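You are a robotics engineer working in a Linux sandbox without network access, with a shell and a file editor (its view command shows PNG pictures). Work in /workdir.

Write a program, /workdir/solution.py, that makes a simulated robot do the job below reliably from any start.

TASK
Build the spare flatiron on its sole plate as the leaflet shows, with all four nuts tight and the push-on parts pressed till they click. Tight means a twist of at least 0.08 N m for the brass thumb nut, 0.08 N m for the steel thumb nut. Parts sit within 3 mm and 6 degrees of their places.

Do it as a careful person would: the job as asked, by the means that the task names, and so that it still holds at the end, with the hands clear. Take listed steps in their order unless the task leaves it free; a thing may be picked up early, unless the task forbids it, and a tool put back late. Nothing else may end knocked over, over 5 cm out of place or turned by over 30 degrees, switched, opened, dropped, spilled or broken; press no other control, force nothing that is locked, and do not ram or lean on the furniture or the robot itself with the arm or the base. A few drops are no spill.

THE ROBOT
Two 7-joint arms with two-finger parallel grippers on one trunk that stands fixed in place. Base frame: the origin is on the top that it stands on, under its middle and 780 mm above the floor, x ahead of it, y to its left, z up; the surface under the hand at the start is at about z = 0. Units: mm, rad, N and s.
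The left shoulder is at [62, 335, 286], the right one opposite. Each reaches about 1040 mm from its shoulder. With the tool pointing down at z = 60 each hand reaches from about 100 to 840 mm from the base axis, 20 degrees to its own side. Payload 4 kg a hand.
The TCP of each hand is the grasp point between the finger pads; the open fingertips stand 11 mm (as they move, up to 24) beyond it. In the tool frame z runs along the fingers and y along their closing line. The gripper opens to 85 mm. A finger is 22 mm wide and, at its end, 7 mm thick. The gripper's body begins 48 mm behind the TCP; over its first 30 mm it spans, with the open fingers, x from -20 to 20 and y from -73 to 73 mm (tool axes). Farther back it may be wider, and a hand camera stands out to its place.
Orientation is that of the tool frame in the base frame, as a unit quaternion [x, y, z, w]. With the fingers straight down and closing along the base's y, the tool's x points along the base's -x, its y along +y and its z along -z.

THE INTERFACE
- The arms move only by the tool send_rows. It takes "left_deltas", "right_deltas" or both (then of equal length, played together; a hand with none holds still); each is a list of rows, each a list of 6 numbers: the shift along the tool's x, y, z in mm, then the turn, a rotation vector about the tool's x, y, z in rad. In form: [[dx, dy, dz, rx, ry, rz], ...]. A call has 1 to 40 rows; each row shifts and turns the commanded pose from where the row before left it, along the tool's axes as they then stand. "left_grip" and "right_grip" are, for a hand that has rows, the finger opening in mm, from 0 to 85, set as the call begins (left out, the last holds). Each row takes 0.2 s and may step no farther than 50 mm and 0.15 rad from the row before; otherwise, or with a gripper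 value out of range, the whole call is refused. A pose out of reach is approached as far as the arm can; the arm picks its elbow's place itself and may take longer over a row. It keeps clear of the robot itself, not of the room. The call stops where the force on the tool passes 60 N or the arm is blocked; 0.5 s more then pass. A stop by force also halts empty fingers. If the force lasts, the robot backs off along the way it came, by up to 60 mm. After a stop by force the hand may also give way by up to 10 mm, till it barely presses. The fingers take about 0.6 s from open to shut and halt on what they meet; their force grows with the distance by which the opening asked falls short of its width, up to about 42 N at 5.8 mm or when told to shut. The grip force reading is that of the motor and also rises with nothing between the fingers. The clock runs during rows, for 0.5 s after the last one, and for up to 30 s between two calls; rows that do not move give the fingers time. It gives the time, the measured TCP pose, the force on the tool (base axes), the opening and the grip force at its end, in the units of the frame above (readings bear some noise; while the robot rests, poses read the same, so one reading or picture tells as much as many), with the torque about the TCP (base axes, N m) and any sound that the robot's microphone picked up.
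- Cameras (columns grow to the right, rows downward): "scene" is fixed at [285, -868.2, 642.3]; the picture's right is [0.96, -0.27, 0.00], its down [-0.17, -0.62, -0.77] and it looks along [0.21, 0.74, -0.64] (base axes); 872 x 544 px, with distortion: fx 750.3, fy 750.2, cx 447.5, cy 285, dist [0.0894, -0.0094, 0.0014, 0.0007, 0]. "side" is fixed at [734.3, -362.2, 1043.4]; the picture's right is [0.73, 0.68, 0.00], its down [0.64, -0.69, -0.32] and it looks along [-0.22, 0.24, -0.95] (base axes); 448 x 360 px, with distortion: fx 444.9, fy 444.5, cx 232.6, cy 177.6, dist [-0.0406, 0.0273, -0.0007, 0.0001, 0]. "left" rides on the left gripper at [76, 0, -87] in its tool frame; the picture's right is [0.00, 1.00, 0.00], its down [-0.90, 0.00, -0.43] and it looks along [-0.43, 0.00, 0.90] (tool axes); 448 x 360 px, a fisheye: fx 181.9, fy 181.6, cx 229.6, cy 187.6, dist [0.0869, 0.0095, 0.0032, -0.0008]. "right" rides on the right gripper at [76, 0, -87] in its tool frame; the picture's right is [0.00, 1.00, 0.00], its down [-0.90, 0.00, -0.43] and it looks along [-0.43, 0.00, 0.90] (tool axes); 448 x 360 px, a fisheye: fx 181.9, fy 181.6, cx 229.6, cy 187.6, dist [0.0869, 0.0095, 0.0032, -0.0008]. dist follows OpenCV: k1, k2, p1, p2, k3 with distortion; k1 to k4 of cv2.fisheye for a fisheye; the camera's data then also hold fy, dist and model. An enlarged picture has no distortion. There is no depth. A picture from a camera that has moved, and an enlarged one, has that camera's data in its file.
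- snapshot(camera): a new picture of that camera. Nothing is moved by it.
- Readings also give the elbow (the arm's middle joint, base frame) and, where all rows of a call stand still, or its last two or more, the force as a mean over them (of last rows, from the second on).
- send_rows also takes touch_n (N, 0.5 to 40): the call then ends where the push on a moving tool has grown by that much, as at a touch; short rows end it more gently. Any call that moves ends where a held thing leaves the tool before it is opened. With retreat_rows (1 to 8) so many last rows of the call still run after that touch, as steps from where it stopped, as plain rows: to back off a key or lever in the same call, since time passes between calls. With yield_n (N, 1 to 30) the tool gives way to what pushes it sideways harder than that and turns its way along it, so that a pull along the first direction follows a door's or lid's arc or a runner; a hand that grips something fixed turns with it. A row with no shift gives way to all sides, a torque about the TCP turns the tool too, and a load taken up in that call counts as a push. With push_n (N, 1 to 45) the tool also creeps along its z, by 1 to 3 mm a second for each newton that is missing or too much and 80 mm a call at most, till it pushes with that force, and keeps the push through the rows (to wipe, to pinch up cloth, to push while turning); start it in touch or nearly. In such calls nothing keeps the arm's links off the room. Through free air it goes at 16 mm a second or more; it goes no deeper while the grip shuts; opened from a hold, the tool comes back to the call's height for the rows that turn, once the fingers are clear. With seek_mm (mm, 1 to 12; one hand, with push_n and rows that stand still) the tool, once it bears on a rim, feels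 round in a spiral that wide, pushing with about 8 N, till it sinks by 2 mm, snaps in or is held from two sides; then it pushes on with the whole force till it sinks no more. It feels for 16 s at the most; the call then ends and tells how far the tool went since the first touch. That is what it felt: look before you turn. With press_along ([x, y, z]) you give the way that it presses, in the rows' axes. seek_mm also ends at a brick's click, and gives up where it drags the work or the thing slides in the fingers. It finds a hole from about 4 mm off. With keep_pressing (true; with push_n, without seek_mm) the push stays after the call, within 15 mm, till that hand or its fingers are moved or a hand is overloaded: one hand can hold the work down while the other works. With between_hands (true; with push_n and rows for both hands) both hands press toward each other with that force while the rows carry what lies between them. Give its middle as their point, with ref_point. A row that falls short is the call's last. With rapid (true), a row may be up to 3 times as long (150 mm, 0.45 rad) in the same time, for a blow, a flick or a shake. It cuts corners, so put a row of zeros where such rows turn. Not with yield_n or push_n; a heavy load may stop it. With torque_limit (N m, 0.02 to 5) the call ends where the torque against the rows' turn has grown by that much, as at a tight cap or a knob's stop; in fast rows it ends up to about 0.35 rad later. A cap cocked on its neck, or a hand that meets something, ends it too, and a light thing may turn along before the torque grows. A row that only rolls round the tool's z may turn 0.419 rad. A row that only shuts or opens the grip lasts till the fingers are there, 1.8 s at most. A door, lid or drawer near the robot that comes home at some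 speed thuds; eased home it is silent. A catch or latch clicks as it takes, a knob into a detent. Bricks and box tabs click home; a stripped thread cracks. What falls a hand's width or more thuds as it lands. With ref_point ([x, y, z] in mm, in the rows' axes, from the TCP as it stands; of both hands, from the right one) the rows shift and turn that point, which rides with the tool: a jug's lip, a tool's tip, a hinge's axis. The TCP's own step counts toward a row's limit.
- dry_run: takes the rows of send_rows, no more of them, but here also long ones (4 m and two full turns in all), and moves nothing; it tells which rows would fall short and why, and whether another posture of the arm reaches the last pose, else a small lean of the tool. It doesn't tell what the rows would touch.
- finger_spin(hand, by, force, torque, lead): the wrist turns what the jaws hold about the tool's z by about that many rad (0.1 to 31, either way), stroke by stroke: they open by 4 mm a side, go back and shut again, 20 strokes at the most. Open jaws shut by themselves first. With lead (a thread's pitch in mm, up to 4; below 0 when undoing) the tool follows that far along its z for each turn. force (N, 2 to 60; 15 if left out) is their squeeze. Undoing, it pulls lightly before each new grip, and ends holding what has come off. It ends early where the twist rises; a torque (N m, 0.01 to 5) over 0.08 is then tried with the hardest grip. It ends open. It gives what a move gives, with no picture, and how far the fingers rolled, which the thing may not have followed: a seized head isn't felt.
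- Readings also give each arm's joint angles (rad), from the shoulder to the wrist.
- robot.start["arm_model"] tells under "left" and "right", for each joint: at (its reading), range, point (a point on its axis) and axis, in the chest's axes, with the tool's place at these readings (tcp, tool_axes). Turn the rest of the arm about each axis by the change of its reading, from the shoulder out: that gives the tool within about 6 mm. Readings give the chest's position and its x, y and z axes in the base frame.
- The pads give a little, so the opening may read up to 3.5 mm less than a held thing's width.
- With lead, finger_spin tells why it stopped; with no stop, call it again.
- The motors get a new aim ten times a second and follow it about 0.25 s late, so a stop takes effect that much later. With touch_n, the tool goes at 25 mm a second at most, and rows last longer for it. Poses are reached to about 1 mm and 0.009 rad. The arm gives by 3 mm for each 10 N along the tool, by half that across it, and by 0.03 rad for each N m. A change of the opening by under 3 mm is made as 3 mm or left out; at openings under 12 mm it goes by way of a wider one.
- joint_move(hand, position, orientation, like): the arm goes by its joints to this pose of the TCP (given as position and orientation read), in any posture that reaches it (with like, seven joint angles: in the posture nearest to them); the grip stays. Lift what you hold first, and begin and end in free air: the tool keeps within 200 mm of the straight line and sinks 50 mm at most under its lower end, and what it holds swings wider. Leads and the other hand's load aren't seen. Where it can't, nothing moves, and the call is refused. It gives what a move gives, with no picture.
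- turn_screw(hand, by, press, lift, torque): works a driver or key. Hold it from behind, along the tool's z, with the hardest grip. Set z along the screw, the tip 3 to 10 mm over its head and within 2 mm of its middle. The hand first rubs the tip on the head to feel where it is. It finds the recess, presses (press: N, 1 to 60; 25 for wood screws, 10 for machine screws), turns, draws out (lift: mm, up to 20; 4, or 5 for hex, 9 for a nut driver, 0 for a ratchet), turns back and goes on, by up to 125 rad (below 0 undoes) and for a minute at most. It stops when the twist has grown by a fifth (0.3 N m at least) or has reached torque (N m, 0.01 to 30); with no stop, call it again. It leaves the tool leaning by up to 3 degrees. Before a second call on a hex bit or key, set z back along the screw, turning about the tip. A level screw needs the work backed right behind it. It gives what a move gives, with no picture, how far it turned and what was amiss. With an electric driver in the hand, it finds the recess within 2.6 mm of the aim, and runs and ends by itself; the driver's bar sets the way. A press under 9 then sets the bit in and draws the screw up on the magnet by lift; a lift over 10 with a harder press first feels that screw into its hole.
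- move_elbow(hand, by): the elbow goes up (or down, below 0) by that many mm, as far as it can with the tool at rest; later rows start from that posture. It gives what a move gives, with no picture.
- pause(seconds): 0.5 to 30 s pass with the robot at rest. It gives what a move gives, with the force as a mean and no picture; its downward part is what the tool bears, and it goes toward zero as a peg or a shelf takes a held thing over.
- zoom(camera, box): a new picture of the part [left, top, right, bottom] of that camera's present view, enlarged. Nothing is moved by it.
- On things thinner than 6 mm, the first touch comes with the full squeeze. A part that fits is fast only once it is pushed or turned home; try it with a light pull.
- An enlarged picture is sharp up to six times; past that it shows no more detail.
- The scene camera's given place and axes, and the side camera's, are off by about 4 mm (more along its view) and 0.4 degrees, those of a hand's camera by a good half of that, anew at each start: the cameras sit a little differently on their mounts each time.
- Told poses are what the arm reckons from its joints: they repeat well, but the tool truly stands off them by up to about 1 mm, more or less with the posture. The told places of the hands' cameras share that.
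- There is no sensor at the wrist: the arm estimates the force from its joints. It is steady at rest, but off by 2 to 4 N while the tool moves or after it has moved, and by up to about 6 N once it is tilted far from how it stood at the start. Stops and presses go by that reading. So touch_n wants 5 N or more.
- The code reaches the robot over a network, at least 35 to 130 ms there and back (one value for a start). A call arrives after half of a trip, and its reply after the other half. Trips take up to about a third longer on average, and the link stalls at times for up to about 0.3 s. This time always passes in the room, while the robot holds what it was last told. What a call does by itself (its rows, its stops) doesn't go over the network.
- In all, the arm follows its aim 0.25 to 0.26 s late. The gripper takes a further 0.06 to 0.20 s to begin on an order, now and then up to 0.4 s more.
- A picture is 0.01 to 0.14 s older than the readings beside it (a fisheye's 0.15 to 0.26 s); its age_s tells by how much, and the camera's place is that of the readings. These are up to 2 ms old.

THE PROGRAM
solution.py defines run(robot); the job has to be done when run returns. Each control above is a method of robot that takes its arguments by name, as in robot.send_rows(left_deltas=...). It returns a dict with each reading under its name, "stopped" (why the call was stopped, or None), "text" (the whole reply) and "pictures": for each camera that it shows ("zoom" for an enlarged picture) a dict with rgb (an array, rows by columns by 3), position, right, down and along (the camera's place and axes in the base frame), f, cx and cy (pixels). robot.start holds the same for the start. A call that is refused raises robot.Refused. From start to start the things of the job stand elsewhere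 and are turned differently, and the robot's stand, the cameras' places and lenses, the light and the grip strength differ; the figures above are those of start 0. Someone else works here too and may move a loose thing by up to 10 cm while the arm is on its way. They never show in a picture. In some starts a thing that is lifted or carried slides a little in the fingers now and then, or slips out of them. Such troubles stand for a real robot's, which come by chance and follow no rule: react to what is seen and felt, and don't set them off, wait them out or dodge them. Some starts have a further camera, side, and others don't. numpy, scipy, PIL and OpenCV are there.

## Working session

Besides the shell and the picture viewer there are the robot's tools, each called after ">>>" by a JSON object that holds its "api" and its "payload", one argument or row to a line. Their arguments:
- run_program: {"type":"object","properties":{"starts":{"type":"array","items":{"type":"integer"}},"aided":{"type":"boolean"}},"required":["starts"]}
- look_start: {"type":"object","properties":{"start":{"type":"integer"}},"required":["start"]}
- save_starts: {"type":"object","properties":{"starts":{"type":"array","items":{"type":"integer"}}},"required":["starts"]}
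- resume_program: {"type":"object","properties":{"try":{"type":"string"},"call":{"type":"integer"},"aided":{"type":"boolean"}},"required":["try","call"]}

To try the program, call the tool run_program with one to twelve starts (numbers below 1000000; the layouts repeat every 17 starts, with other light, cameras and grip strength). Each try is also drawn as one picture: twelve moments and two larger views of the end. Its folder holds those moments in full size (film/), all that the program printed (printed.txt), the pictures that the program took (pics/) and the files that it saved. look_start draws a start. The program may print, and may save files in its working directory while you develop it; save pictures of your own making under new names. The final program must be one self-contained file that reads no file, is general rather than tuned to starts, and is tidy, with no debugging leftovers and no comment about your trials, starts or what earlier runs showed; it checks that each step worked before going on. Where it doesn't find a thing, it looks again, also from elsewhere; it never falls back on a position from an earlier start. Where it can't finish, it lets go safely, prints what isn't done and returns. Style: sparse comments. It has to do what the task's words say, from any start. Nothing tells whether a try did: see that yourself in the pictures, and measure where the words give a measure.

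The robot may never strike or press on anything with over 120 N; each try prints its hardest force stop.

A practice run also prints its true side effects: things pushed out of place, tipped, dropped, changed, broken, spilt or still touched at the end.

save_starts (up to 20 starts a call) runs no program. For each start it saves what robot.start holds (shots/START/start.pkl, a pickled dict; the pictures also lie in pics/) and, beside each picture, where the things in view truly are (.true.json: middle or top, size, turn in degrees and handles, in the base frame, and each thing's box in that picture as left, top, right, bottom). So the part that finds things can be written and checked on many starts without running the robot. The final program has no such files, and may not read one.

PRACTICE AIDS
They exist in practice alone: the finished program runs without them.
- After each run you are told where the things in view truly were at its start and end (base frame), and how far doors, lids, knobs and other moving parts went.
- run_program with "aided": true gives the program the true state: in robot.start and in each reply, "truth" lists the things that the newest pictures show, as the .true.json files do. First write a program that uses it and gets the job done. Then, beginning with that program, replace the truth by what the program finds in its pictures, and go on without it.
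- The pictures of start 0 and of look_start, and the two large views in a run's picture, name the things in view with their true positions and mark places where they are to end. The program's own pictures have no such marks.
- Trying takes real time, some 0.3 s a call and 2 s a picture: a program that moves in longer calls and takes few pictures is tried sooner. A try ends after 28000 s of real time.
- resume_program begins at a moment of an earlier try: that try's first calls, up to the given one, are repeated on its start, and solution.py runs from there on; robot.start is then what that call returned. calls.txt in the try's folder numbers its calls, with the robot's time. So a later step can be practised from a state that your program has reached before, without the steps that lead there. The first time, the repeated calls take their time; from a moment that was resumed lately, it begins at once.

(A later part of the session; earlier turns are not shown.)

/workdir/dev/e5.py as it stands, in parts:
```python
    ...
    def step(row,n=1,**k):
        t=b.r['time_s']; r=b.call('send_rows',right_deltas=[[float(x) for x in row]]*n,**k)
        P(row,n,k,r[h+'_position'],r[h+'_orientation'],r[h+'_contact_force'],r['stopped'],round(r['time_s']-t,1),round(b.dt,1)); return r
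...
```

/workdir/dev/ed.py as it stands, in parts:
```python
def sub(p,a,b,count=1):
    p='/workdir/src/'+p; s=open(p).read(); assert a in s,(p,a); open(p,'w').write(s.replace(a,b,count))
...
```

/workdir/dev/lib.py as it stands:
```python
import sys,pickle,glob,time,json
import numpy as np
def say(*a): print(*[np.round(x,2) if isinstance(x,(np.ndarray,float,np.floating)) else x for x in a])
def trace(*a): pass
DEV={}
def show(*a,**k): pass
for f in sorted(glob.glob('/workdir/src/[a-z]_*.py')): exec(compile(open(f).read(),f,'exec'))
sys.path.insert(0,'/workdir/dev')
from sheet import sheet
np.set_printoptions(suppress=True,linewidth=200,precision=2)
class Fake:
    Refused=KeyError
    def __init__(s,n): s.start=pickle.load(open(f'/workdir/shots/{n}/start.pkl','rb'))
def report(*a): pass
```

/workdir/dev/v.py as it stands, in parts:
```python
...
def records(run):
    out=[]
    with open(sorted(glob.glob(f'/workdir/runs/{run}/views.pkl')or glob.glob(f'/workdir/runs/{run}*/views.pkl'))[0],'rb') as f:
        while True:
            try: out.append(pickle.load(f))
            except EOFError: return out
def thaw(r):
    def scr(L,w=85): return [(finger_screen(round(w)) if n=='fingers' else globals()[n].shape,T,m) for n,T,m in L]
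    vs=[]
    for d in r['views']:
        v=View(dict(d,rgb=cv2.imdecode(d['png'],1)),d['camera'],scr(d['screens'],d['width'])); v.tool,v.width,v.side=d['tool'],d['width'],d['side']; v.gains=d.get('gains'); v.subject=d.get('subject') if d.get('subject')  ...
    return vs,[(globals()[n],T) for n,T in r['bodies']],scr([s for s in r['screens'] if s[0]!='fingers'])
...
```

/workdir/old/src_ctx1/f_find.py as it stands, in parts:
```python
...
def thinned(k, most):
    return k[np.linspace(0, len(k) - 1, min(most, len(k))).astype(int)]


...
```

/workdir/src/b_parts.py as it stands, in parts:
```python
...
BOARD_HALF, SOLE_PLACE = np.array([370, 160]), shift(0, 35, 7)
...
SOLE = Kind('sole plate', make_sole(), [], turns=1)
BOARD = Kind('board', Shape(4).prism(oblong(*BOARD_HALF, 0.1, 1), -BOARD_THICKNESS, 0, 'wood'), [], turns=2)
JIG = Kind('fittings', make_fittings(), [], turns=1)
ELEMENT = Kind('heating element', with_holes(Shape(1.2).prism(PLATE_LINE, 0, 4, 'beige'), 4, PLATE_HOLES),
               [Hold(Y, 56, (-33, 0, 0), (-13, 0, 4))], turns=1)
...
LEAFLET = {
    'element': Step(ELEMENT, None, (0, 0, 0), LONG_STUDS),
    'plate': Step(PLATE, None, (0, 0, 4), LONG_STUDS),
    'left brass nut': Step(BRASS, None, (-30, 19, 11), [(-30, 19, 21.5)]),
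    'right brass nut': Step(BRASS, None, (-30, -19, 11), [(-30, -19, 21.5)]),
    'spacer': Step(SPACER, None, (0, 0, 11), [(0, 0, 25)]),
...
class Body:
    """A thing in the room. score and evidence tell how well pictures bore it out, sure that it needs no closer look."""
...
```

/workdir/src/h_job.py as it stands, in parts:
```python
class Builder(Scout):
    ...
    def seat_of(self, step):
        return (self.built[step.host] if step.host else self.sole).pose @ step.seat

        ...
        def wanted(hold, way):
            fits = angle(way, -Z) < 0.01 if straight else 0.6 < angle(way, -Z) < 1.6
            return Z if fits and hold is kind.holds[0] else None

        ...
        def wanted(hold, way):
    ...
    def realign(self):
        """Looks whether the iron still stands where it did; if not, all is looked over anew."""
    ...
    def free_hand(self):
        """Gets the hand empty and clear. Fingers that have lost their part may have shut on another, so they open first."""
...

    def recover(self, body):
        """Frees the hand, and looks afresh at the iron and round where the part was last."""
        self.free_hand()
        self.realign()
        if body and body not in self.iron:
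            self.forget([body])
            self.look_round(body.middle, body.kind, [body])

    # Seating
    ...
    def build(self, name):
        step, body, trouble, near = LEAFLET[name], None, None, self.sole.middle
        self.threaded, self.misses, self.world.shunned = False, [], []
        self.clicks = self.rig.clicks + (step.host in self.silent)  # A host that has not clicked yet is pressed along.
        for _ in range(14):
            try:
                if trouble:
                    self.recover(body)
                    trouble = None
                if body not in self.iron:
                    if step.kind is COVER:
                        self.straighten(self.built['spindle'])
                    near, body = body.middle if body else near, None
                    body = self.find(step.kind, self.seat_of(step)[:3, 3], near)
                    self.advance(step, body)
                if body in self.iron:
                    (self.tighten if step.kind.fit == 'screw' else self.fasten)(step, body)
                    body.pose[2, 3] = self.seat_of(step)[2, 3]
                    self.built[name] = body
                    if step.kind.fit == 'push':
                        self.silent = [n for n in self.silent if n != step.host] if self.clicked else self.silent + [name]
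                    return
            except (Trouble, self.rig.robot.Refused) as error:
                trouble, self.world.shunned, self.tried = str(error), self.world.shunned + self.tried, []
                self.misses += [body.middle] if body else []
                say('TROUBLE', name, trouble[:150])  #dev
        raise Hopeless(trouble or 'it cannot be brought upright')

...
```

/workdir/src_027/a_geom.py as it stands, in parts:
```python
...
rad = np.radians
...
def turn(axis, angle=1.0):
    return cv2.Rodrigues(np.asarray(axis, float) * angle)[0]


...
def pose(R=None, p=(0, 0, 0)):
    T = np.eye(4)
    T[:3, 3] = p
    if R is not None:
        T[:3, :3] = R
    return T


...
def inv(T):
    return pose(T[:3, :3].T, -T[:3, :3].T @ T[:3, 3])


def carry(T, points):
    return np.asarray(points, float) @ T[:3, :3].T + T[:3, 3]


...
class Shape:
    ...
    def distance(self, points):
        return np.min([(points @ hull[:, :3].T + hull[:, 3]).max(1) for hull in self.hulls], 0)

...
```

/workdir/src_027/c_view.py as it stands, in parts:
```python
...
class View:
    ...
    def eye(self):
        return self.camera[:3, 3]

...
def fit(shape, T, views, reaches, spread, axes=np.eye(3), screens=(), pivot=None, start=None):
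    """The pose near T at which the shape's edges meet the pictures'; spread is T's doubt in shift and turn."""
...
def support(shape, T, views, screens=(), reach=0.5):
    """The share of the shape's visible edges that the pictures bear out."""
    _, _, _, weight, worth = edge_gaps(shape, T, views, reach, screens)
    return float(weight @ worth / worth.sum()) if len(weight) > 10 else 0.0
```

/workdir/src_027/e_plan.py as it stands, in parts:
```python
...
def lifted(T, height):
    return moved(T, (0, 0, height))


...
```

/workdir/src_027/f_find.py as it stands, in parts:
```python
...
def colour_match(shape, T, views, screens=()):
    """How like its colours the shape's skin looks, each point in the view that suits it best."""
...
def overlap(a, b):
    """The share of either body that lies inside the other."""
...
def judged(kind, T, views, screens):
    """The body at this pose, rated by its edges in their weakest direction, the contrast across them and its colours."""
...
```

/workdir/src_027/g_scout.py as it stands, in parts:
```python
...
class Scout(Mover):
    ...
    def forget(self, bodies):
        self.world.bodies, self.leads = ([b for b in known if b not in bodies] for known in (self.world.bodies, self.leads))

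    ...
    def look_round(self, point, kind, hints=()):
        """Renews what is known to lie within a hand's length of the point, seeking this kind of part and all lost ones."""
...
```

```bash
cd /workdir; cat src/f_find.py
```

```text
# Colours as they show when the board's wood shows as given here, and how far their lightness strays.
PAINTS = {'wood': (0.815, 0.66, 0.485, 0.3), 'red': (0.97, 0.32, 0.35, 0.4), 'brass': (0.69, 0.54, 0.2, 0.5),
          'yellow': (0.87, 0.72, 0.27, 0.4), 'brown': (0.55, 0.39, 0.31, 0.35), 'beige': (0.85, 0.77, 0.59, 0.35),
          'white': (0.95, 0.93, 0.85, 0.3), 'metal': (0.64, 0.62, 0.58, 0.6), 'black': (0.26, 0.255, 0.25, 0.55),
          'green': (0.34, 0.54, 0.33, 0.5), 'blue': (0.3, 0.47, 0.8, 0.45), 'orange': (0.93, 0.5, 0.18, 0.4),
          'grey': (0.52, 0.51, 0.51, 0.35)}
GONE, POSSIBLE, LIKELY = 0.4, 0.47, 0.56


def likeness(tints, colour):
    light, *hue = tint(PAINTS[colour][:3])
    share = np.clip(tints[..., 1:] @ hue / (np.dot(hue, hue) + 1e-6), 0.6, 1.3)
    off = np.square(tints[..., 1:] - share[..., None] * hue).sum(-1) / (0.13 + 0.1 * np.linalg.norm(hue)) ** 2
    return 1 / (1 + off + np.square((tints[..., 0] - light) / PAINTS[colour][3]) / 2)


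def balance(views, board):
    """Gains that bring the board's wood to its known colour."""
    points = carry(board, np.mgrid[-360:361:8, -150:151:8, 0:1].reshape(3, -1).T)
    seen = np.vstack([view.pick(view.rgb, view.project(points))[view.inside(view.project(points))] for view in views])
    return PAINTS['wood'][:3] / np.median(seen[woody(seen[None])[0]], 0)


def woody(rgb):
    hue, saturation, _ = cv2.split(cv2.cvtColor(rgb.astype(np.float32) / 255, cv2.COLOR_RGB2HSV))
    return (hue > 20) & (hue < 55) & (saturation > 0.25) & (saturation < 0.7)


def skin_in_sight(shape, eye):
    skin = shape.skin
    k = np.flatnonzero(np.sum(unit(eye - skin[:, :3]) * skin[:, 3:], 1) > 0.4)
    return k[~shape.blocks(skin[k, :3], eye) & (shape.colours[k] != '')]


def colour_match(shape, T, views, screens=()):
    """How like its colours the shape's skin looks, each point in the view that suits it best."""
    best = np.full(len(shape.skin), np.nan)
    for view in views:
        k = skin_in_sight(shape, carry(inv(T), view.eye))
        k = k[view.shows(carry(T, shape.skin[k, :3]), screens)]
        for colour in set(shape.colours[k]):
            same = k[shape.colours[k] == colour]
            best[same] = np.fmax(best[same], likeness(view.tints(carry(T, shape.skin[same, :3])), colour))
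    return float(np.nanmean(best)) if np.isfinite(best).any() else 0.0


@lru_cache(None)
def rests(kind):
    """The turns in which a part lies steadily on something level."""
    if kind.large and kind is not HANDLE:
        return [np.eye(3)]
    corners = kind.shape.corners - kind.shape.skin[:, :3].mean(0)
    downs = np.unique(ConvexHull(corners).equations[:, :3].round(3), axis=0)
    if kind.turns == 0:
        downs = np.c_[np.hypot(*downs[:, :2].T), 0 * downs[:, 0], downs[:, 2]]
    found = []
    for down in sorted(unit(downs), key=lambda d: (corners @ d).max()):
        R = swing(down, -Z)
        ways = (0, np.pi) if kind.turns == 0 else HEADINGS[::3]
        nearby = unit([(t * np.cos(a), t * np.sin(a), -1) for a in ways for t in (0.15, 0.3)]) @ R
        if (corners @ nearby.T).max(0).min() > (corners @ down).max() and all(angle(R[2], F[2]) > 0.4 for F in found):
            found.append(R)
    return found


def at_rest(kind, R):
    """The nearest way for the part to rest on something level."""
    ups = [F[2] for F in rests(kind)]
    if kind.turns == 0:
        ups = [turn(Z, heading(R[2])) @ [np.hypot(*up[:2]), 0, up[2]] for up in ups]
    return swing(R @ max(ups, key=lambda up: up @ R[2]), Z) @ R


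def resting(kind, R, place):
    """The pose with this turn that has the part's middle over the place and its underside on it."""
    return pose(R, np.r_[place[:2] - (R @ kind.middle)[:2], place[2] - (kind.shape.corners @ R[2]).min()])


def flipped(kind, T):
    return T @ pose(turn(X, np.pi), (0, 0, kind.size[2]))


class Stencil:
    """The level edges and the skin of a resting part as seen from above, round a point well inside its colour."""

    def __init__(self, kind, R, leaning):
        self.R, self.leaning = R, leaning
        shape, eye = kind.shape, kind.middle + 1e4 * R[2]
        k = shape.contour(eye)
        edges = shape.edges[k[np.abs(shape.edges[k, 3:6] @ R[2]) < 0.5]]
        points = edges[:, :3] @ R.T
        chosen = well_spread(points[:, :2], 36)
        k = skin_in_sight(shape, eye)
        self.colour = max(set(shape.colours[k]), key=list(shape.colours[k]).count)
        skin = shape.skin[k[shape.colours[k] == self.colour], :3] @ R.T
        inner = np.linalg.norm(skin[:, None, :2] - points[:, :2], axis=-1).min(1)
        anchor = skin[np.argmax(np.minimum(inner, 8) - 0.05 * np.linalg.norm(skin - skin.mean(0), axis=1))]
        self.origin = np.r_[anchor[:2], (shape.corners @ R[2]).min()]
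        self.height = anchor[2] - self.origin[2]
        self.points, self.skin = points[chosen] - self.origin, thinned(skin, 12) - self.origin
        self.ways = heading((edges[chosen, 3:6] @ R.T).T) + np.pi / 2
        along = np.cos(self.ways - np.angle(np.exp(2j * self.ways).sum()) / 2) ** 2
        self.shares = np.c_[along / along.sum(), (1 - along) / (1 - along).sum()]
        self.span = np.linalg.norm(self.points[:, :2], axis=1).max()
        self.round = kind.turns == 0 and abs(R[2, 2]) > 0.99


@lru_cache(None)
def stencils(kind):
    found = [Stencil(kind, R, False) for R in rests(kind)]
    for flat in found[:3 if kind.turns == 0 else 1]:
        axes = (Y,) if flat.round else (Y, -Y) if kind.turns == 0 else (Y, -Y, X, -X)
        found += [Stencil(kind, turn(axis, min(0.42, 9 / kind.radius)) @ flat.R, True) for axis in axes]
    return found


class Sweep:
    """Edge directions and the least glaring colour that the views show, at each point of a grid over the board."""

    def __init__(self, views, screens, frame, low, high, cell):
        self.frame, self.low, self.cell = frame, np.array(low, float), np.array([cell, cell, 2 * cell])
        xs, ys, zs = (np.arange(a, b, s) for a, b, s in zip(low, high, self.cell))
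        self.plane = np.stack(np.meshgrid(xs, ys, [0.0], indexing='ij'), -1)[:, :, 0]
        size = len(zs), len(xs), len(ys)
        self.edges, count = np.zeros(size + (2,), np.float32), np.zeros(size + (1,), np.uint8)
        self.tints = np.full(size + (3,), 9, np.float16)
        for view in views:
            image = tint(cv2.GaussianBlur(view.rgb * view.gains, (0, 0), cell / view.grain(view.subject) / 2.7))
            for k, z in enumerate(zs):
                i, j = 8 * np.argwhere(view.inside(view.project(carry(frame, self.plane[::8, ::8] + z * Z)))).T
                if len(i) < 4:
                    continue
                box = k, slice(max(0, i.min() - 8), i.max() + 8), slice(max(0, j.min() - 8), j.max() + 8)
                uv = view.project(carry(frame, self.plane[box[1:]] + z * Z))
                tints = view.pick(image, uv)
                seen = view.inside(uv)[..., None] & (view.pick(view.mask(screens, frame[2, 3] + z), uv) == 0)
                gx, gy = (cv2.Sobel(tints, -1, a, b, scale=1 / 8) for a, b in ((0, 1), (1, 0)))
                xx, yy, xy = (cv2.GaussianBlur(g.sum(-1), (0, 0), 0.7) for g in (gx * gx, gy * gy, gx * gy))
                self.edges[box] += seen * np.stack([xx - yy, 2 * xy], -1) / (xx + yy + 0.04 ** 2)[..., None]
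                count[box] += seen
                self.tints[box] = np.where(seen & (tints[..., :1] < self.tints[box][..., :1]), tints, self.tints[box])
        for edges, n in zip(self.edges, count):
            edges /= np.maximum(n, 1.5)

    def floors(self, bodies):
        """For each cell, the layer at which the table or the bodies on it end."""
        floor = np.zeros(self.plane.shape[:2], np.uint8)
        for body in bodies:
            for piece in body.shape.pieces(inv(self.frame) @ body.pose):
                piece = (piece - self.low) / self.cell
                mask = cv2.fillConvexPoly(0 * floor, cv2.convexHull(piece[:, 1::-1].round().astype(np.int32)), 1)
                floor = np.maximum(floor, mask * np.uint8(np.clip(round(piece[:, 2].max()), 0, 255)))
        return floor

    def heights(self, floor, point, radius):
        """The heights at which a part of this size may rest at the point."""
        middle = (carry(inv(self.frame), point) - self.low)[:2] / self.cell[0]
        low, high = (np.clip(middle + d / self.cell[0], 0, np.subtract(floor.shape, 1)).astype(int) for d in (-radius, radius))
        layers = [int(k) for k, _ in Counter(floor[low[0]:high[0] + 1, low[1]:high[1] + 1].ravel()).most_common(2)]
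        return self.frame[2, 3] + self.low[2] + self.cell[2] * np.unique(layers + [np.mean(layers)])

    def scores(self, stencil, paint, cells, yaw):
        """How well the stencil fits at each cell, by its colour and its edges in their weaker direction."""
        strides = np.array([paint.shape[2], 1, paint[0].size])
        edge, skin = (cells[:, None] + np.round(p @ turn(Z, -yaw) / self.cell).astype(int) @ strides
                      for p in (stencil.points, stencil.skin))
        ways = np.c_[np.cos(2 * (stencil.ways + yaw)), np.sin(2 * (stencil.ways + yaw))]
        ways = (ways[..., None] * stencil.shares[:, None]).reshape(-1, 2).astype(np.float32)
        outline = self.edges.reshape(-1, 2).take(edge, 0, mode='clip').reshape(len(cells), -1) @ ways
        return outline.min(1) * (0.2 + paint.take(skin, mode='clip').mean(1))

    def hopeful(self, stencil, paint, floor, allowed):
        """The cells in which the stencil could rest and where its colour and edges of several directions show."""
        window = (2 * int(0.7 * stencil.span / self.cell[0]) + 1,) * 2
        low, high = (grow(floor, np.ones(window)) for grow in (cv2.erode, cv2.dilate))
        cells, hopes = [], []
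        for k in range(min(high.max() + 1, len(paint))):
            free = (k >= low) & (k <= low + 1) & (high > low + 1) if stencil.leaning else (k == floor) | (k == high)
            top = min(k + int(round(stencil.height / self.cell[2])), len(paint) - 1)
            edges = self.edges[top]
            busy = cv2.blur(np.hypot(*edges.T).T, window) - np.hypot(*cv2.blur(edges, window).T).T
            hope = paint[top] * busy * (free & allowed)
            cells.append(np.flatnonzero(hope > 0.01) + k * floor.size)
            hopes.append(hope[hope > 0.01])
        most = 6000 if stencil.leaning else 100000 if stencil.round else 20000
        return np.concatenate(cells)[np.argsort(-np.concatenate(hopes))[:most]]

    def find(self, kind, floor, allowed):
        """The likeliest poses of such a part, resting on the floor or leaning on its steps."""
        found, colour, paint = [], None, np.zeros(self.tints.shape[:3], np.float32)
        for stencil in stencils(kind):
            if stencil.colour != colour:
                colour = stencil.colour
                for layer, tints in zip(paint, self.tints):
                    layer[:] = likeness(tints.astype(np.float32), colour)
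            n = 1 if stencil.round else int(np.pi * stencil.span / self.cell[0] / 1.2)
            cells = self.hopeful(stencil, paint, floor, allowed)
            if not len(cells):
                continue
            scores = np.block([[self.scores(stencil, paint, some, a * 2 * np.pi / n)
                                for some in np.array_split(cells, len(cells) // 10000 + 1)] for a in range(n)])
            places = np.transpose(np.unravel_index(cells, paint.shape))[:, [1, 2, 0]] * self.cell + self.low
            for _ in range(6):
                a, k = np.unravel_index(scores.argmax(), scores.shape)
                T = self.frame @ pose(turn(Z, a * 2 * np.pi / n), places[k]) @ pose(stencil.R, -stencil.origin)
                found.append((scores[a, k], T))
                scores[:, np.linalg.norm(places[:, :2] - places[k, :2], axis=1) < stencil.span] = -1
        poses = []
        for score, T in sorted(found, key=lambda f: -f[0]):
            twins = sum(np.linalg.norm((carry(T, kind.middle) - carry(F, kind.middle))[:2]) < 0.6 * kind.radius for F in poses)
            if score > 0.15 and twins < 2 + 2 * kind.large:
                poses.append(T)
        return poses[:8 if kind.large else 22]


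def overlap(a, b):
    """The share of either body that lies inside the other."""
    if np.linalg.norm(a.middle - b.middle) > a.kind.radius + b.kind.radius:
        return 0.0
    shares = []
    for p, q in ((a, b), (b, a)):
        skin = thinned(p.shape.skin, 200)
        shares.append(np.mean(q.shape.distance(carry(inv(q.pose) @ p.pose, skin[:, :3] - 1.5 * skin[:, 3:])) < 0))
    return max(shares)


def judged(kind, T, views, screens):
    """The body at this pose, rated by its edges in their weakest direction, the contrast across them and its colours."""
    body, rows = Body(kind, T), [np.zeros((0, 6))]
    for view in views:
        points, normals, _, weight, worth = edge_gaps(kind.shape, T, [view], 0.8, screens)
        if len(points):
            step = np.square(view.tints(points + 1.2 * normals) - view.tints(points - 1.2 * normals)).sum(1)
            rows.append(np.c_[normals, weight, worth, step / (step + 0.15 ** 2)])
    normals, (weight, worth, contrast) = np.vstack(rows)[:, :3], np.vstack(rows)[:, 3:].T
    if len(worth) > 10:
        whole, borne = ((normals.T * w) @ normals + 0.02 * w.sum() * np.eye(3) for w in (worth, worth * weight))
        weakest = np.linalg.eigvals(np.linalg.solve(whole, borne)).real.min()
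        colour, lean = colour_match(kind.shape, T, views, screens), angle(at_rest(kind, T[:3, :3])[2], T[2, :3])
        sunk = -min(shape.distance(carry(inv(F) @ T, thinned(kind.shape.corners, 80))).min() for shape, F, _ in screens)
        body.score = 0.4 * weakest + 0.25 * colour + 0.35 * np.average(contrast, weights=worth) - 0.1 * min(lean, 0.4) - 0.03 * np.clip(sunk - 1.2, 0, 5)
        body.evidence = body.score + 0.3 * worth @ weight / worth.sum() + 0.06 * np.log(worth.sum() / len(views))
    return body


def showing(views, point, border):
    return [view for view in views if view.inside(view.project(point), border / view.grain(point))]


def upside_down(body, views):
    """Whether the socket shows at the other end than the pose has it; None if no view shows an end."""
    kind, votes = body.kind, []
    rim = Shape(0.3).mark(circle(kind.socket), 0, side=-1)
    for view in views:
        facing = unit(view.eye - body.middle) @ body.pose[:3, 2]
        T = flipped(kind, body.pose) if facing > 0 else body.pose
        if abs(facing) > 0.45 and view.shows(carry(T, rim.edges[:, :3])).mean() > 0.7:
            T = fit(kind.shape, T, [view], (1.5, 1, 0.7, 0.5), [1, 1, 1, 0.01, 0.01, 0.01])
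            votes.append(facing * (support(rim, T, [view]) - 0.35))
            say('  end', kind.name, facing, support(rim, T, [view]))  #dev
    return sum(votes) > 0 if votes else None


def refined(body, views, screens, floors, reach):
    """The pose that fits the pictures: resting level on one of the floors, unless they show the part leaning."""
    kind, lean = body.kind, min(0.2, 4 / body.kind.radius)
    reaches = [r for r in (6, 4.5, 3, 2, 1.5, 1, 0.7) if r <= reach]
    free = fit(kind.shape, body.pose, views, reaches, [3, 3, 2, lean, lean, 0.2], screens=screens)
    best = support(kind.shape, free, views, screens) - 0.06, free
    for T in (free, body.pose):
        R, middle = at_rest(kind, T[:3, :3]), carry(T, kind.middle)
        T = min((resting(kind, R, np.r_[middle[:2], z]) for z in floors), key=lambda L: abs(carry(L, kind.middle) - middle)[2])
        T = fit(kind.shape, T, views, reaches[-5:] + [0.5], [3, 3, 0.5, 1e-4, 1e-4, 0.2], screens=screens)
        best = max(best, (support(kind.shape, T, views, screens), T), key=lambda b: b[0])
    T = best[1]
    if kind.turns:
        return T
    R = swing(body.pose[:3, 2], T[:3, 2]) @ body.pose[:3, :3]
    return pose(R, carry(T, kind.middle) - R @ kind.middle)


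def refit(body, views, screens, pivot, spin):
    """How well an upright part fits the pictures, and its pose; if it is not where it was, it is sought round there."""
    lean, fits = 1e-4 + body.kind.droop / 2, []
    for k, offset in enumerate(ring([(0, 0), (0, 0), *circle(3.5, 8), *circle(7, 12)], 0)):
        reaches = (8, 6, 4, 3) * (k == 1) + (2.5, 2, 1.5, 1, 0.7, 0.5, 0.4)
        for droop in {0, body.kind.droop}:
            T = moved(body.pose @ pose(turn(Y, droop)), offset)
            T = fit(body.shape, T, views, reaches, [1.5, 1.5, 0.7, lean, lean, spin], screens=screens, pivot=pivot)
            fits.append((support(body.shape, T, views, screens) - 0.1 * (k > 0), T))
        if k and max(score for score, _ in fits) > 0.55:
            break
    return max(fits, key=lambda f: f[0])


def swayed(body, views, screens, foot):
    """How well a part that may lean about this point of its axis fits the pictures, and its pose."""
    leans = [np.eye(3)] + [turn(turn(Z, a) @ X, 0.12) for a in HEADINGS[::4]]
    fits = [fit(body.shape, body.pose @ pose(R, foot - R @ foot), views, (3, 2.5, 2, 1.5, 1, 0.7, 0.5, 0.5),
                [1.5, 1.5, 1.5, 0.06, 0.06, 1e-4], screens=screens, pivot=foot) for R in leans]
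    return max(((support(body.shape, T, views, screens), T) for T in fits), key=lambda f: f[0])


def turned_over(kind, place, views, heights):
    """The few poses, of all in which such a part can rest near the place, whose edges best meet the pictures'."""
    step, span = 0.9 + kind.radius / 25, 4 + 0.45 * kind.radius
    shifts = np.array([(x, y, z - heights[0]) for x in np.arange(-span, span, step) for y in np.arange(-span, span, step)
                       for z in heights if np.hypot(x, y) < span])
    slides, found = [(view.project(place + shifts) - view.project(place))[:, None] for view in views], []
    for stencil in [s for s in stencils(kind) if len(heights) > 1 or not s.leaning]:
        n = 1 if stencil.round else int(8 + 1.3 * kind.radius)
        for yaw in np.arange(n) * 2 * np.pi / n:
            T, score = resting(kind, turn(Z, yaw) @ stencil.R, np.r_[place[:2], heights[0]]), np.zeros(len(shifts))
            for view, slide in zip(views, slides):
                e = kind.shape.edges[kind.shape.contour(carry(inv(T), view.eye), 70)]
                points = carry(T, e[:, :3])
                score += view.agreement(points, e[:, 3:6] @ T[:3, :3].T, view.project(points) + slide, 0.45 * step).mean(1)
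            found.append((score.max(), moved(T, shifts[score.argmax()])))
    return [T for _, T in sorted(found, key=lambda f: -f[0])[:6 + len(heights)]]


def slid(body, views):
    """Of the poses to which the body could have slid, the one whose edges best meet the pictures'."""
    shifts, found = np.mgrid[-99:100:3, -99:100:3, 0:1].reshape(3, -1).T, []
    for yaw in np.linspace(-0.5, 0.5, 31):
        T, score = moved(body.pose, w=yaw * Z), np.zeros(len(shifts))
        for view in views:
            points, tangents, _ = visible_edges(body.shape, T, view, most=70)
            if len(points):
                uv = view.project(points + shifts[:, None])
                score += np.mean(view.agreement(points, tangents, uv, 1.4) * view.inside(uv), 1)
        found.append((score.max(), moved(T, shifts[score.argmax()])))
    return max(found, key=lambda f: f[0])[1]


def candidates(kind, poses, focus, views, screens, heights, most):
    """The best fits of such a part at the focus and at the likeliest places among these poses."""
    lean, found, places = min(0.2, 4 / kind.radius), [], []

    def tried(T):
        near, reaches = showing(views, carry(T, kind.middle), -kind.radius / 2), (6,) * kind.large + (3, 3, 2, 1.5, 1, 1)
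        return judged(kind, fit(kind.shape, T, near, reaches, [3, 3, 2, lean, lean, 0.2], screens=screens), near, screens)

    rough = sorted(map(tried, poses), key=lambda b: -b.score)
    for place in focus + [b.middle for b in rough if b.score > 0.4]:
        if len(places) < most + len(focus) and all(np.linalg.norm(place - p) > 0.6 * kind.radius for p in places):
            places.append(place)
            rivals = [b for b in rough if np.linalg.norm(b.middle - place) < 0.6 * kind.radius]
            if kind.large:
                poses = [b.pose @ pose(turn(Z, np.pi)) for b in rivals[:1]]
            else:
                poses = turned_over(kind, place, showing(views, place, 0)[:3], heights(place, kind.radius))
            found.append(max(rivals + [tried(T) for T in poses], key=lambda b: b.evidence))
    return found


def search(views, world, kinds, region, hints=(), focus=(), bar=LIKELY):
    """Finds parts of these kinds in a region of the board's frame; gives them and the runners-up.

    With a focus, the first kind is the one expected there.
    """
    board, found, leads, local = world.board, [], [], len(views) <= 2
    for large, cell, height in ((True, 3, 90), (False, 1.5, 45)):
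        others, options = [board] + world.bodies + found, []
        wanted = [kind for kind in kinds if kind.large == large and not (large and focus)]
        if not wanted:
            continue
        height += local * max(carry(inv(board.pose) @ b.pose, b.shape.corners)[:, 2].max() for b in others)
        screens = [(b.shape, b.pose, -1) for b in others]
        sweep = Sweep(views, screens, board.pose, (*region[0], -BOARD_THICKNESS), (*region[1], height), cell)
        floor, allowed = sweep.floors(others), local or large or sweep.floors(others[1:]) == 0
        most = 1 if focus else 2 if large else 4 if local else 7
        for kind in wanted:
            poses = sweep.find(kind, floor, allowed) + [b.pose for b in hints if b.kind is kind]
            options += candidates(kind, poses, list(focus), views, screens, partial(sweep.heights, floor), most)
        search.options = getattr(search, 'options', []) + options  #dev
        for body in sorted(options, key=lambda b: (b.score < bar, -b.evidence - 0.05 * len(focus) * (b.kind is kinds[0]))):
            clashes = [b for b in world.bodies + found + leads if overlap(body, b) > 0.1]
            if body.score < POSSIBLE or any(b in others or b.kind is body.kind for b in clashes):
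                continue
            if body.score < bar or any(b in clashes or large and b.kind is body.kind for b in found):
                leads.append(body)
            else:
                body.pose = refined(body, showing(views, body.middle, -body.kind.radius / 2), screens, world.floors, 2)
                found.append(body)
    return found, leads


def find_board(views):
    """The board's rough pose: the oblong of wood that has the sole plate in its place."""
    cell, half, corner = 4, 108, np.array([-400, -1000, BOARD_THICKNESS])
    grid = corner + cell * np.stack(np.mgrid[:450, :500, :1], -1)[:, :, 0]
    votes, count = np.zeros(grid.shape[:2], np.float32), 0
    for view in views:
        uv = view.project(grid)
        seen = view.inside(uv) & ((grid - view.eye) @ view.camera[:3, 2] > 0)
        votes += seen * (2 * woody(view.pick(view.rgb, uv)) - 1)
        count += seen
    votes /= np.maximum(count, 1)
    best = -np.inf, None
    for yaw in rad(np.arange(0, 360, 1.5)):
        R, pattern = turn(Z, yaw), np.zeros((2 * half + 1,) * 2, np.float32)
        for line, weight in ((oblong(*BOARD_HALF + 20, 1), -1), (oblong(*BOARD_HALF, 1), 1), (SOLE_LINE + SOLE_PLACE[:2, 3], -3)):
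            cv2.fillConvexPoly(pattern, (line @ R[1::-1, :2].T / cell + half).round().astype(np.int32), weight)
        _, score, _, (j, i) = cv2.minMaxLoc(cv2.matchTemplate(votes, pattern, cv2.TM_CCORR))
        best = max(best, (score / np.prod(2 * BOARD_HALF / cell), pose(R, grid[i + half, j + half])), key=lambda b: b[0])
    say('board', best[0], best[1][:3, 3], np.degrees(heading(best[1][:3, 0])))  #dev
    return best[1] if best[0] > 0.15 else None
```

```bash
cd /workdir; export OMP_NUM_THREADS=1 OPENBLAS_NUM_THREADS=1; python3 dev/v.py 028_start65 4 0.85 "[0,1,2,5]"; cat > /tmp/t1.py <<'EOF'
import sys; sys.argv=['x']
exec(open('/workdir/dev/v.py').read())
R=records('028_start65')
Tb=pose(turn(Z, rad(45.03)), (501.94, -49.51, 8.46)); Ts=Tb@SOLE_PLACE
for i in (1,2,3,5):
    vs,b,s=thaw(R[i])
    print(i,[ (n,T[:3,3].round(1)) for n,T in R[i]['hints']], [v.subject.round() for v in vs])
    sole=Body(SOLE,Ts)
    screens=[(BOARD.shape,Tb,-1),(JIG.shape,Tb,-1),(SOLE.shape,Ts,-1)]
    for h in (0,3,6):
        T=fit(ELEMENT.shape,lifted(Ts,h),vs,(6,3,3,2,1.5,1,1),[3,3,2,0.05,0.05,0.2],screens=screens)
        e=judged(ELEMENT,T,vs,screens)
        print('  ',h,(inv(Ts)@T)[:3,3].round(2),round(e.score,2),'support',round(support(ELEMENT.shape,T,vs,screens),2),'colour',round(colour_match(ELEMENT.shape,T,vs,screens),2),'overlap',overlap(e,sole))
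EOF
python3 /tmp/t1.py
```

```text
8
1 [('ELEMENT', array([477.1, -24.8,  21.5]))] [array([477., -24.,  23.]), array([477., -24.,  23.])]
   0 [ 0.09 -1.84 -0.03] 0.75 support 0.83 colour 0.87 overlap 0.115
   3 [ 0.09 -1.83  0.07] 0.75 support 0.83 colour 0.86 overlap 0.125
   6 [ 0.11 -1.82  0.19] 0.75 support 0.84 colour 0.86 overlap 0.125
2 [('ELEMENT', array([477.1, -24.8,  21.5]))] [array([477., -24.,  23.]), array([477., -24.,  23.])]
   0 [ 0.2  -1.89 -0.14] 0.75 support 0.84 colour 0.86 overlap 0.115
   3 [ 0.21 -1.88 -0.04] 0.75 support 0.84 colour 0.86 overlap 0.115
   6 [ 0.21 -1.87  0.06] 0.75 support 0.84 colour 0.86 overlap 0.125
3 [('ELEMENT', array([477.1, -24.8,  21.5]))] [array([477., -24.,  23.]), array([477., -24.,  23.])]
   0 [-0.11 -1.59 -0.21] 0.77 support 0.86 colour 0.85 overlap 0.115
   3 [-0.12 -1.59 -0.11] 0.77 support 0.86 colour 0.85 overlap 0.115
   6 [-0.14 -1.6  -0.  ] 0.77 support 0.86 colour 0.85 overlap 0.115
5 [] [array([480., -22.,  42.]), array([480., -22.,  42.])]
   0 [ 0.05 -1.25 -0.26] 0.77 support 0.8 colour 0.88 overlap 0.115
   3 [ 0.03 -1.25 -0.19] 0.77 support 0.8 colour 0.88 overlap 0.115
   6 [ 0.02 -1.26 -0.12] 0.77 support 0.8 colour 0.88 overlap 0.115
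```

View /workdir/pics/s.png

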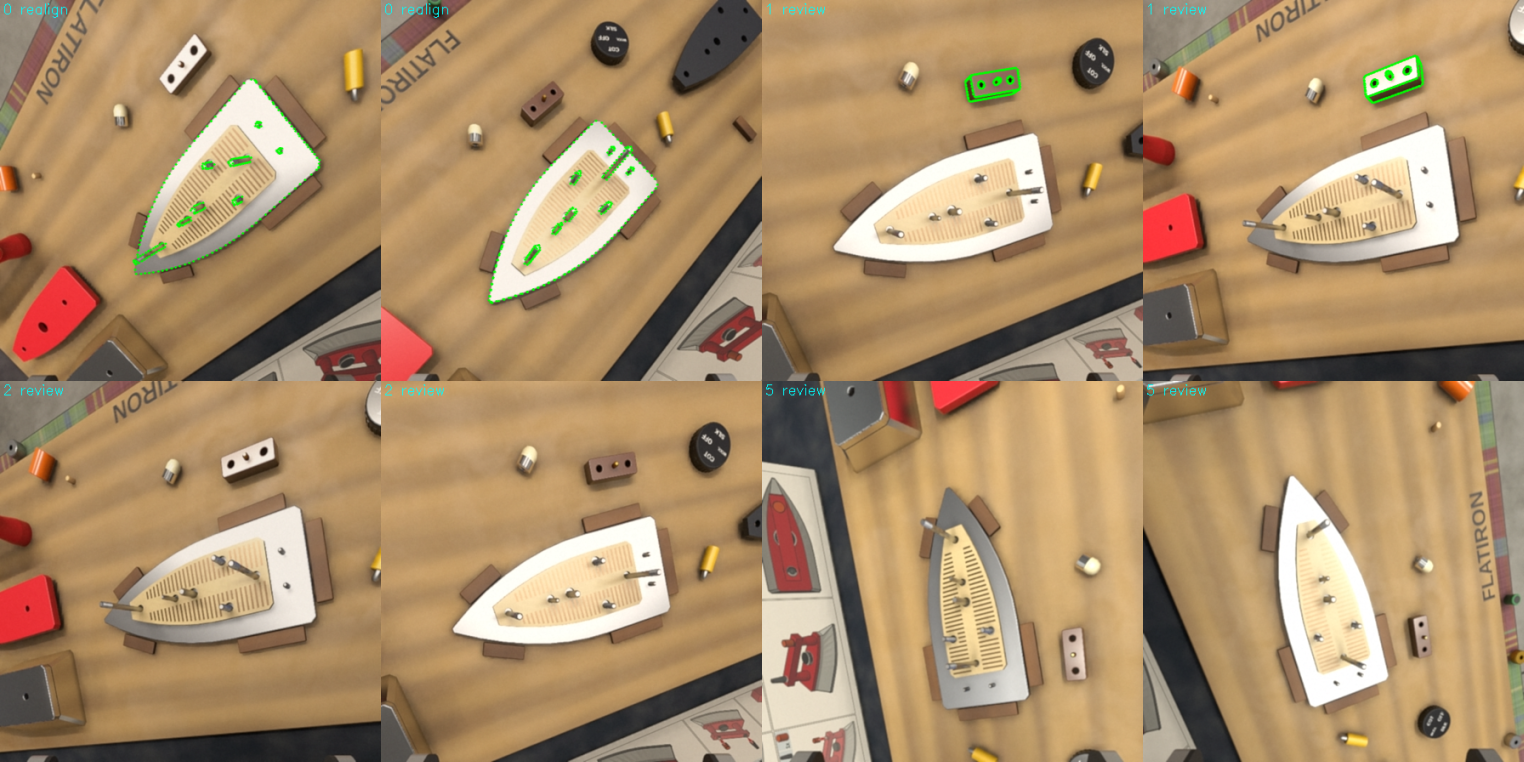

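```bash
cd /workdir; export OMP_NUM_THREADS=1 OPENBLAS_NUM_THREADS=1; cat > /tmp/e2.py <<'EOF'
exec(open('/workdir/dev/ed.py').read())
sub('f_find.py', '''def overlap(a, b):
    """The share of either body that lies inside the other."""
    if np.linalg.norm(a.middle - b.middle) > a.kind.radius + b.kind.radius:
        return 0.0
    shares = []
    for p, q in ((a, b), (b, a)):
        skin = thinned(p.shape.skin, 200)
        shares.append(np.mean(q.shape.distance(carry(inv(q.pose) @ p.pose, skin[:, :3] - 1.5 * skin[:, 3:])) < 0))
    return max(shares)
''', '''def buried(a, b):
    """The share of the first body that lies inside the second."""
    if np.linalg.norm(a.middle - b.middle) > a.kind.radius + b.kind.radius:
        return 0.0
    skin = thinned(a.shape.skin, 200)
    return np.mean(b.shape.distance(carry(inv(b.pose) @ a.pose, skin[:, :3] - 1.5 * skin[:, 3:])) < 0)


def overlap(a, b):
    return max(buried(a, b), buried(b, a))
''')
sub('f_find.py', '''    With a focus, the first kind is the one expected there.
''', '''    The first kind is the one that is wanted. It is expected at the focus, and it may sit over pins or other parts.
''')
sub('f_find.py', '''            clashes = [b for b in world.bodies + found + leads if overlap(body, b) > 0.1]
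''', '''            clashes = [b for b in world.bodies if (buried if body.kind is kinds[0] else overlap)(body, b) > 0.1]
            clashes += [b for b in found + leads if overlap(body, b) > 0.1]
''')
sub('h_job.py', '''    def recover(self, body):
        """Frees the hand, and looks afresh at the iron and round where the part was last."""
        self.free_hand()
        self.realign()
        if body and body not in self.iron:
            self.forget([body])
            self.look_round(body.middle, body.kind, [body])
''', '''    def recover(self, step, body):
        """Frees the hand, and looks afresh at the iron and round where the part was last; it may be on its pins."""
        self.free_hand()
        self.realign()
        if body and body not in self.iron:
            self.forget([body])
            seated = Body(step.kind, lifted(self.seat_of(step), 3))
            near = np.linalg.norm((seated.middle - body.middle)[:2]) < 30
            self.look_round((seated if near else body).middle, body.kind, [body] + [seated] * int(near))
''')
sub('h_job.py', 'self.recover(body)', 'self.recover(step, body)')
EOF
python3 /tmp/e2.py
cat > /tmp/t2.py <<'EOF'
import sys; sys.argv=['x']
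exec(open('/workdir/dev/v.py').read())
# which iron bodies clash with each part at its seat
sole=Body(SOLE,np.eye(4)); built={}; iron=[sole]
for n,s in LEAFLET.items():
    b=Body(s.kind,(built[s.host] if s.host else sole).pose@s.seat)
    print(f'{n:18s} overlap {max(overlap(b,o) for o in iron):.2f} buried {max(buried(b,o) for o in iron):.2f} buried(-1.5) {max(buried(Body(s.kind,lifted(b.pose,-1.5)),o) for o in iron):.2f}', 'sunk', round(-min(o.shape.distance(carry(inv(o.pose)@b.pose, thinned(s.kind.shape.corners,80))).min() for o in iron),1))
    built[n]=b; iron.append(b)
EOF
python3 /tmp/t2.py; grep -n "recover" dev/sim.py dev/x*.py | head; grep -h "TROUBLE.*left the" runs/02[0-7]_*/log.txt
```

```text
element            overlap 0.12 buried 0.01 buried(-1.5) 0.00 sunk -0.0
plate              overlap 0.07 buried 0.01 buried(-1.5) 0.01 sunk -0.0
left brass nut     overlap 0.04 buried 0.00 buried(-1.5) 0.08 sunk -0.0
right brass nut    overlap 0.04 buried 0.00 buried(-1.5) 0.08 sunk -0.0
spacer             overlap 0.17 buried 0.17 buried(-1.5) 0.17 sunk -0.0
thermostat         overlap 0.06 buried 0.01 buried(-1.5) 0.01 sunk -4.5
spindle            overlap 0.12 buried 0.04 buried(-1.5) 0.08 sunk -0.0
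block              overlap 0.10 buried 0.01 buried(-1.5) 0.08 sunk -0.0
fuse               overlap 0.15 buried 0.00 buried(-1.5) 0.10 sunk -0.0
cover              overlap 1.00 buried 0.09 buried(-1.5) 0.00 sunk -0.0
deck               overlap 0.20 buried 0.01 buried(-1.5) 0.01 sunk -0.3
front steel nut    overlap 0.03 buried 0.00 buried(-1.5) 0.07 sunk -0.0
rear steel nut     overlap 0.04 buried 0.00 buried(-1.5) 0.07 sunk -0.0
knob               overlap 0.20 buried 0.00 buried(-1.5) 0.00 sunk -4.0
handle             overlap 1.00 buried 0.01 buried(-1.5) 0.00 sunk -0.0
bulb               overlap 0.05 buried 0.05 buried(-1.5) 0.26 sunk 0.5
sleeve             overlap 0.03 buried 0.03 buried(-1.5) 0.07 sunk -0.0
cap                overlap 1.00 buried 0.10 buried(-1.5) 0.14 sunk -0.0
dev/x8.py:10:        B.recover(body)
[1038 2405s] TROUBLE cover the part left the fingers
[1061 2452s] TROUBLE cover the part left the fingers
[2019 4112s] TROUBLE bulb the part left the fingers
[214 380s] TROUBLE left brass nut the part left the fingers
[121 216s] TROUBLE element the part left the fingers
[814 1471s] TROUBLE cover the part left the fingers
[1232 2161s] TROUBLE handle the part left the fingers
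[550 1089s] TROUBLE thermostat the part left the fingers
[137 238s] TROUBLE element the part left the fingers
[287 436s] TROUBLE element the part left the fingers
```

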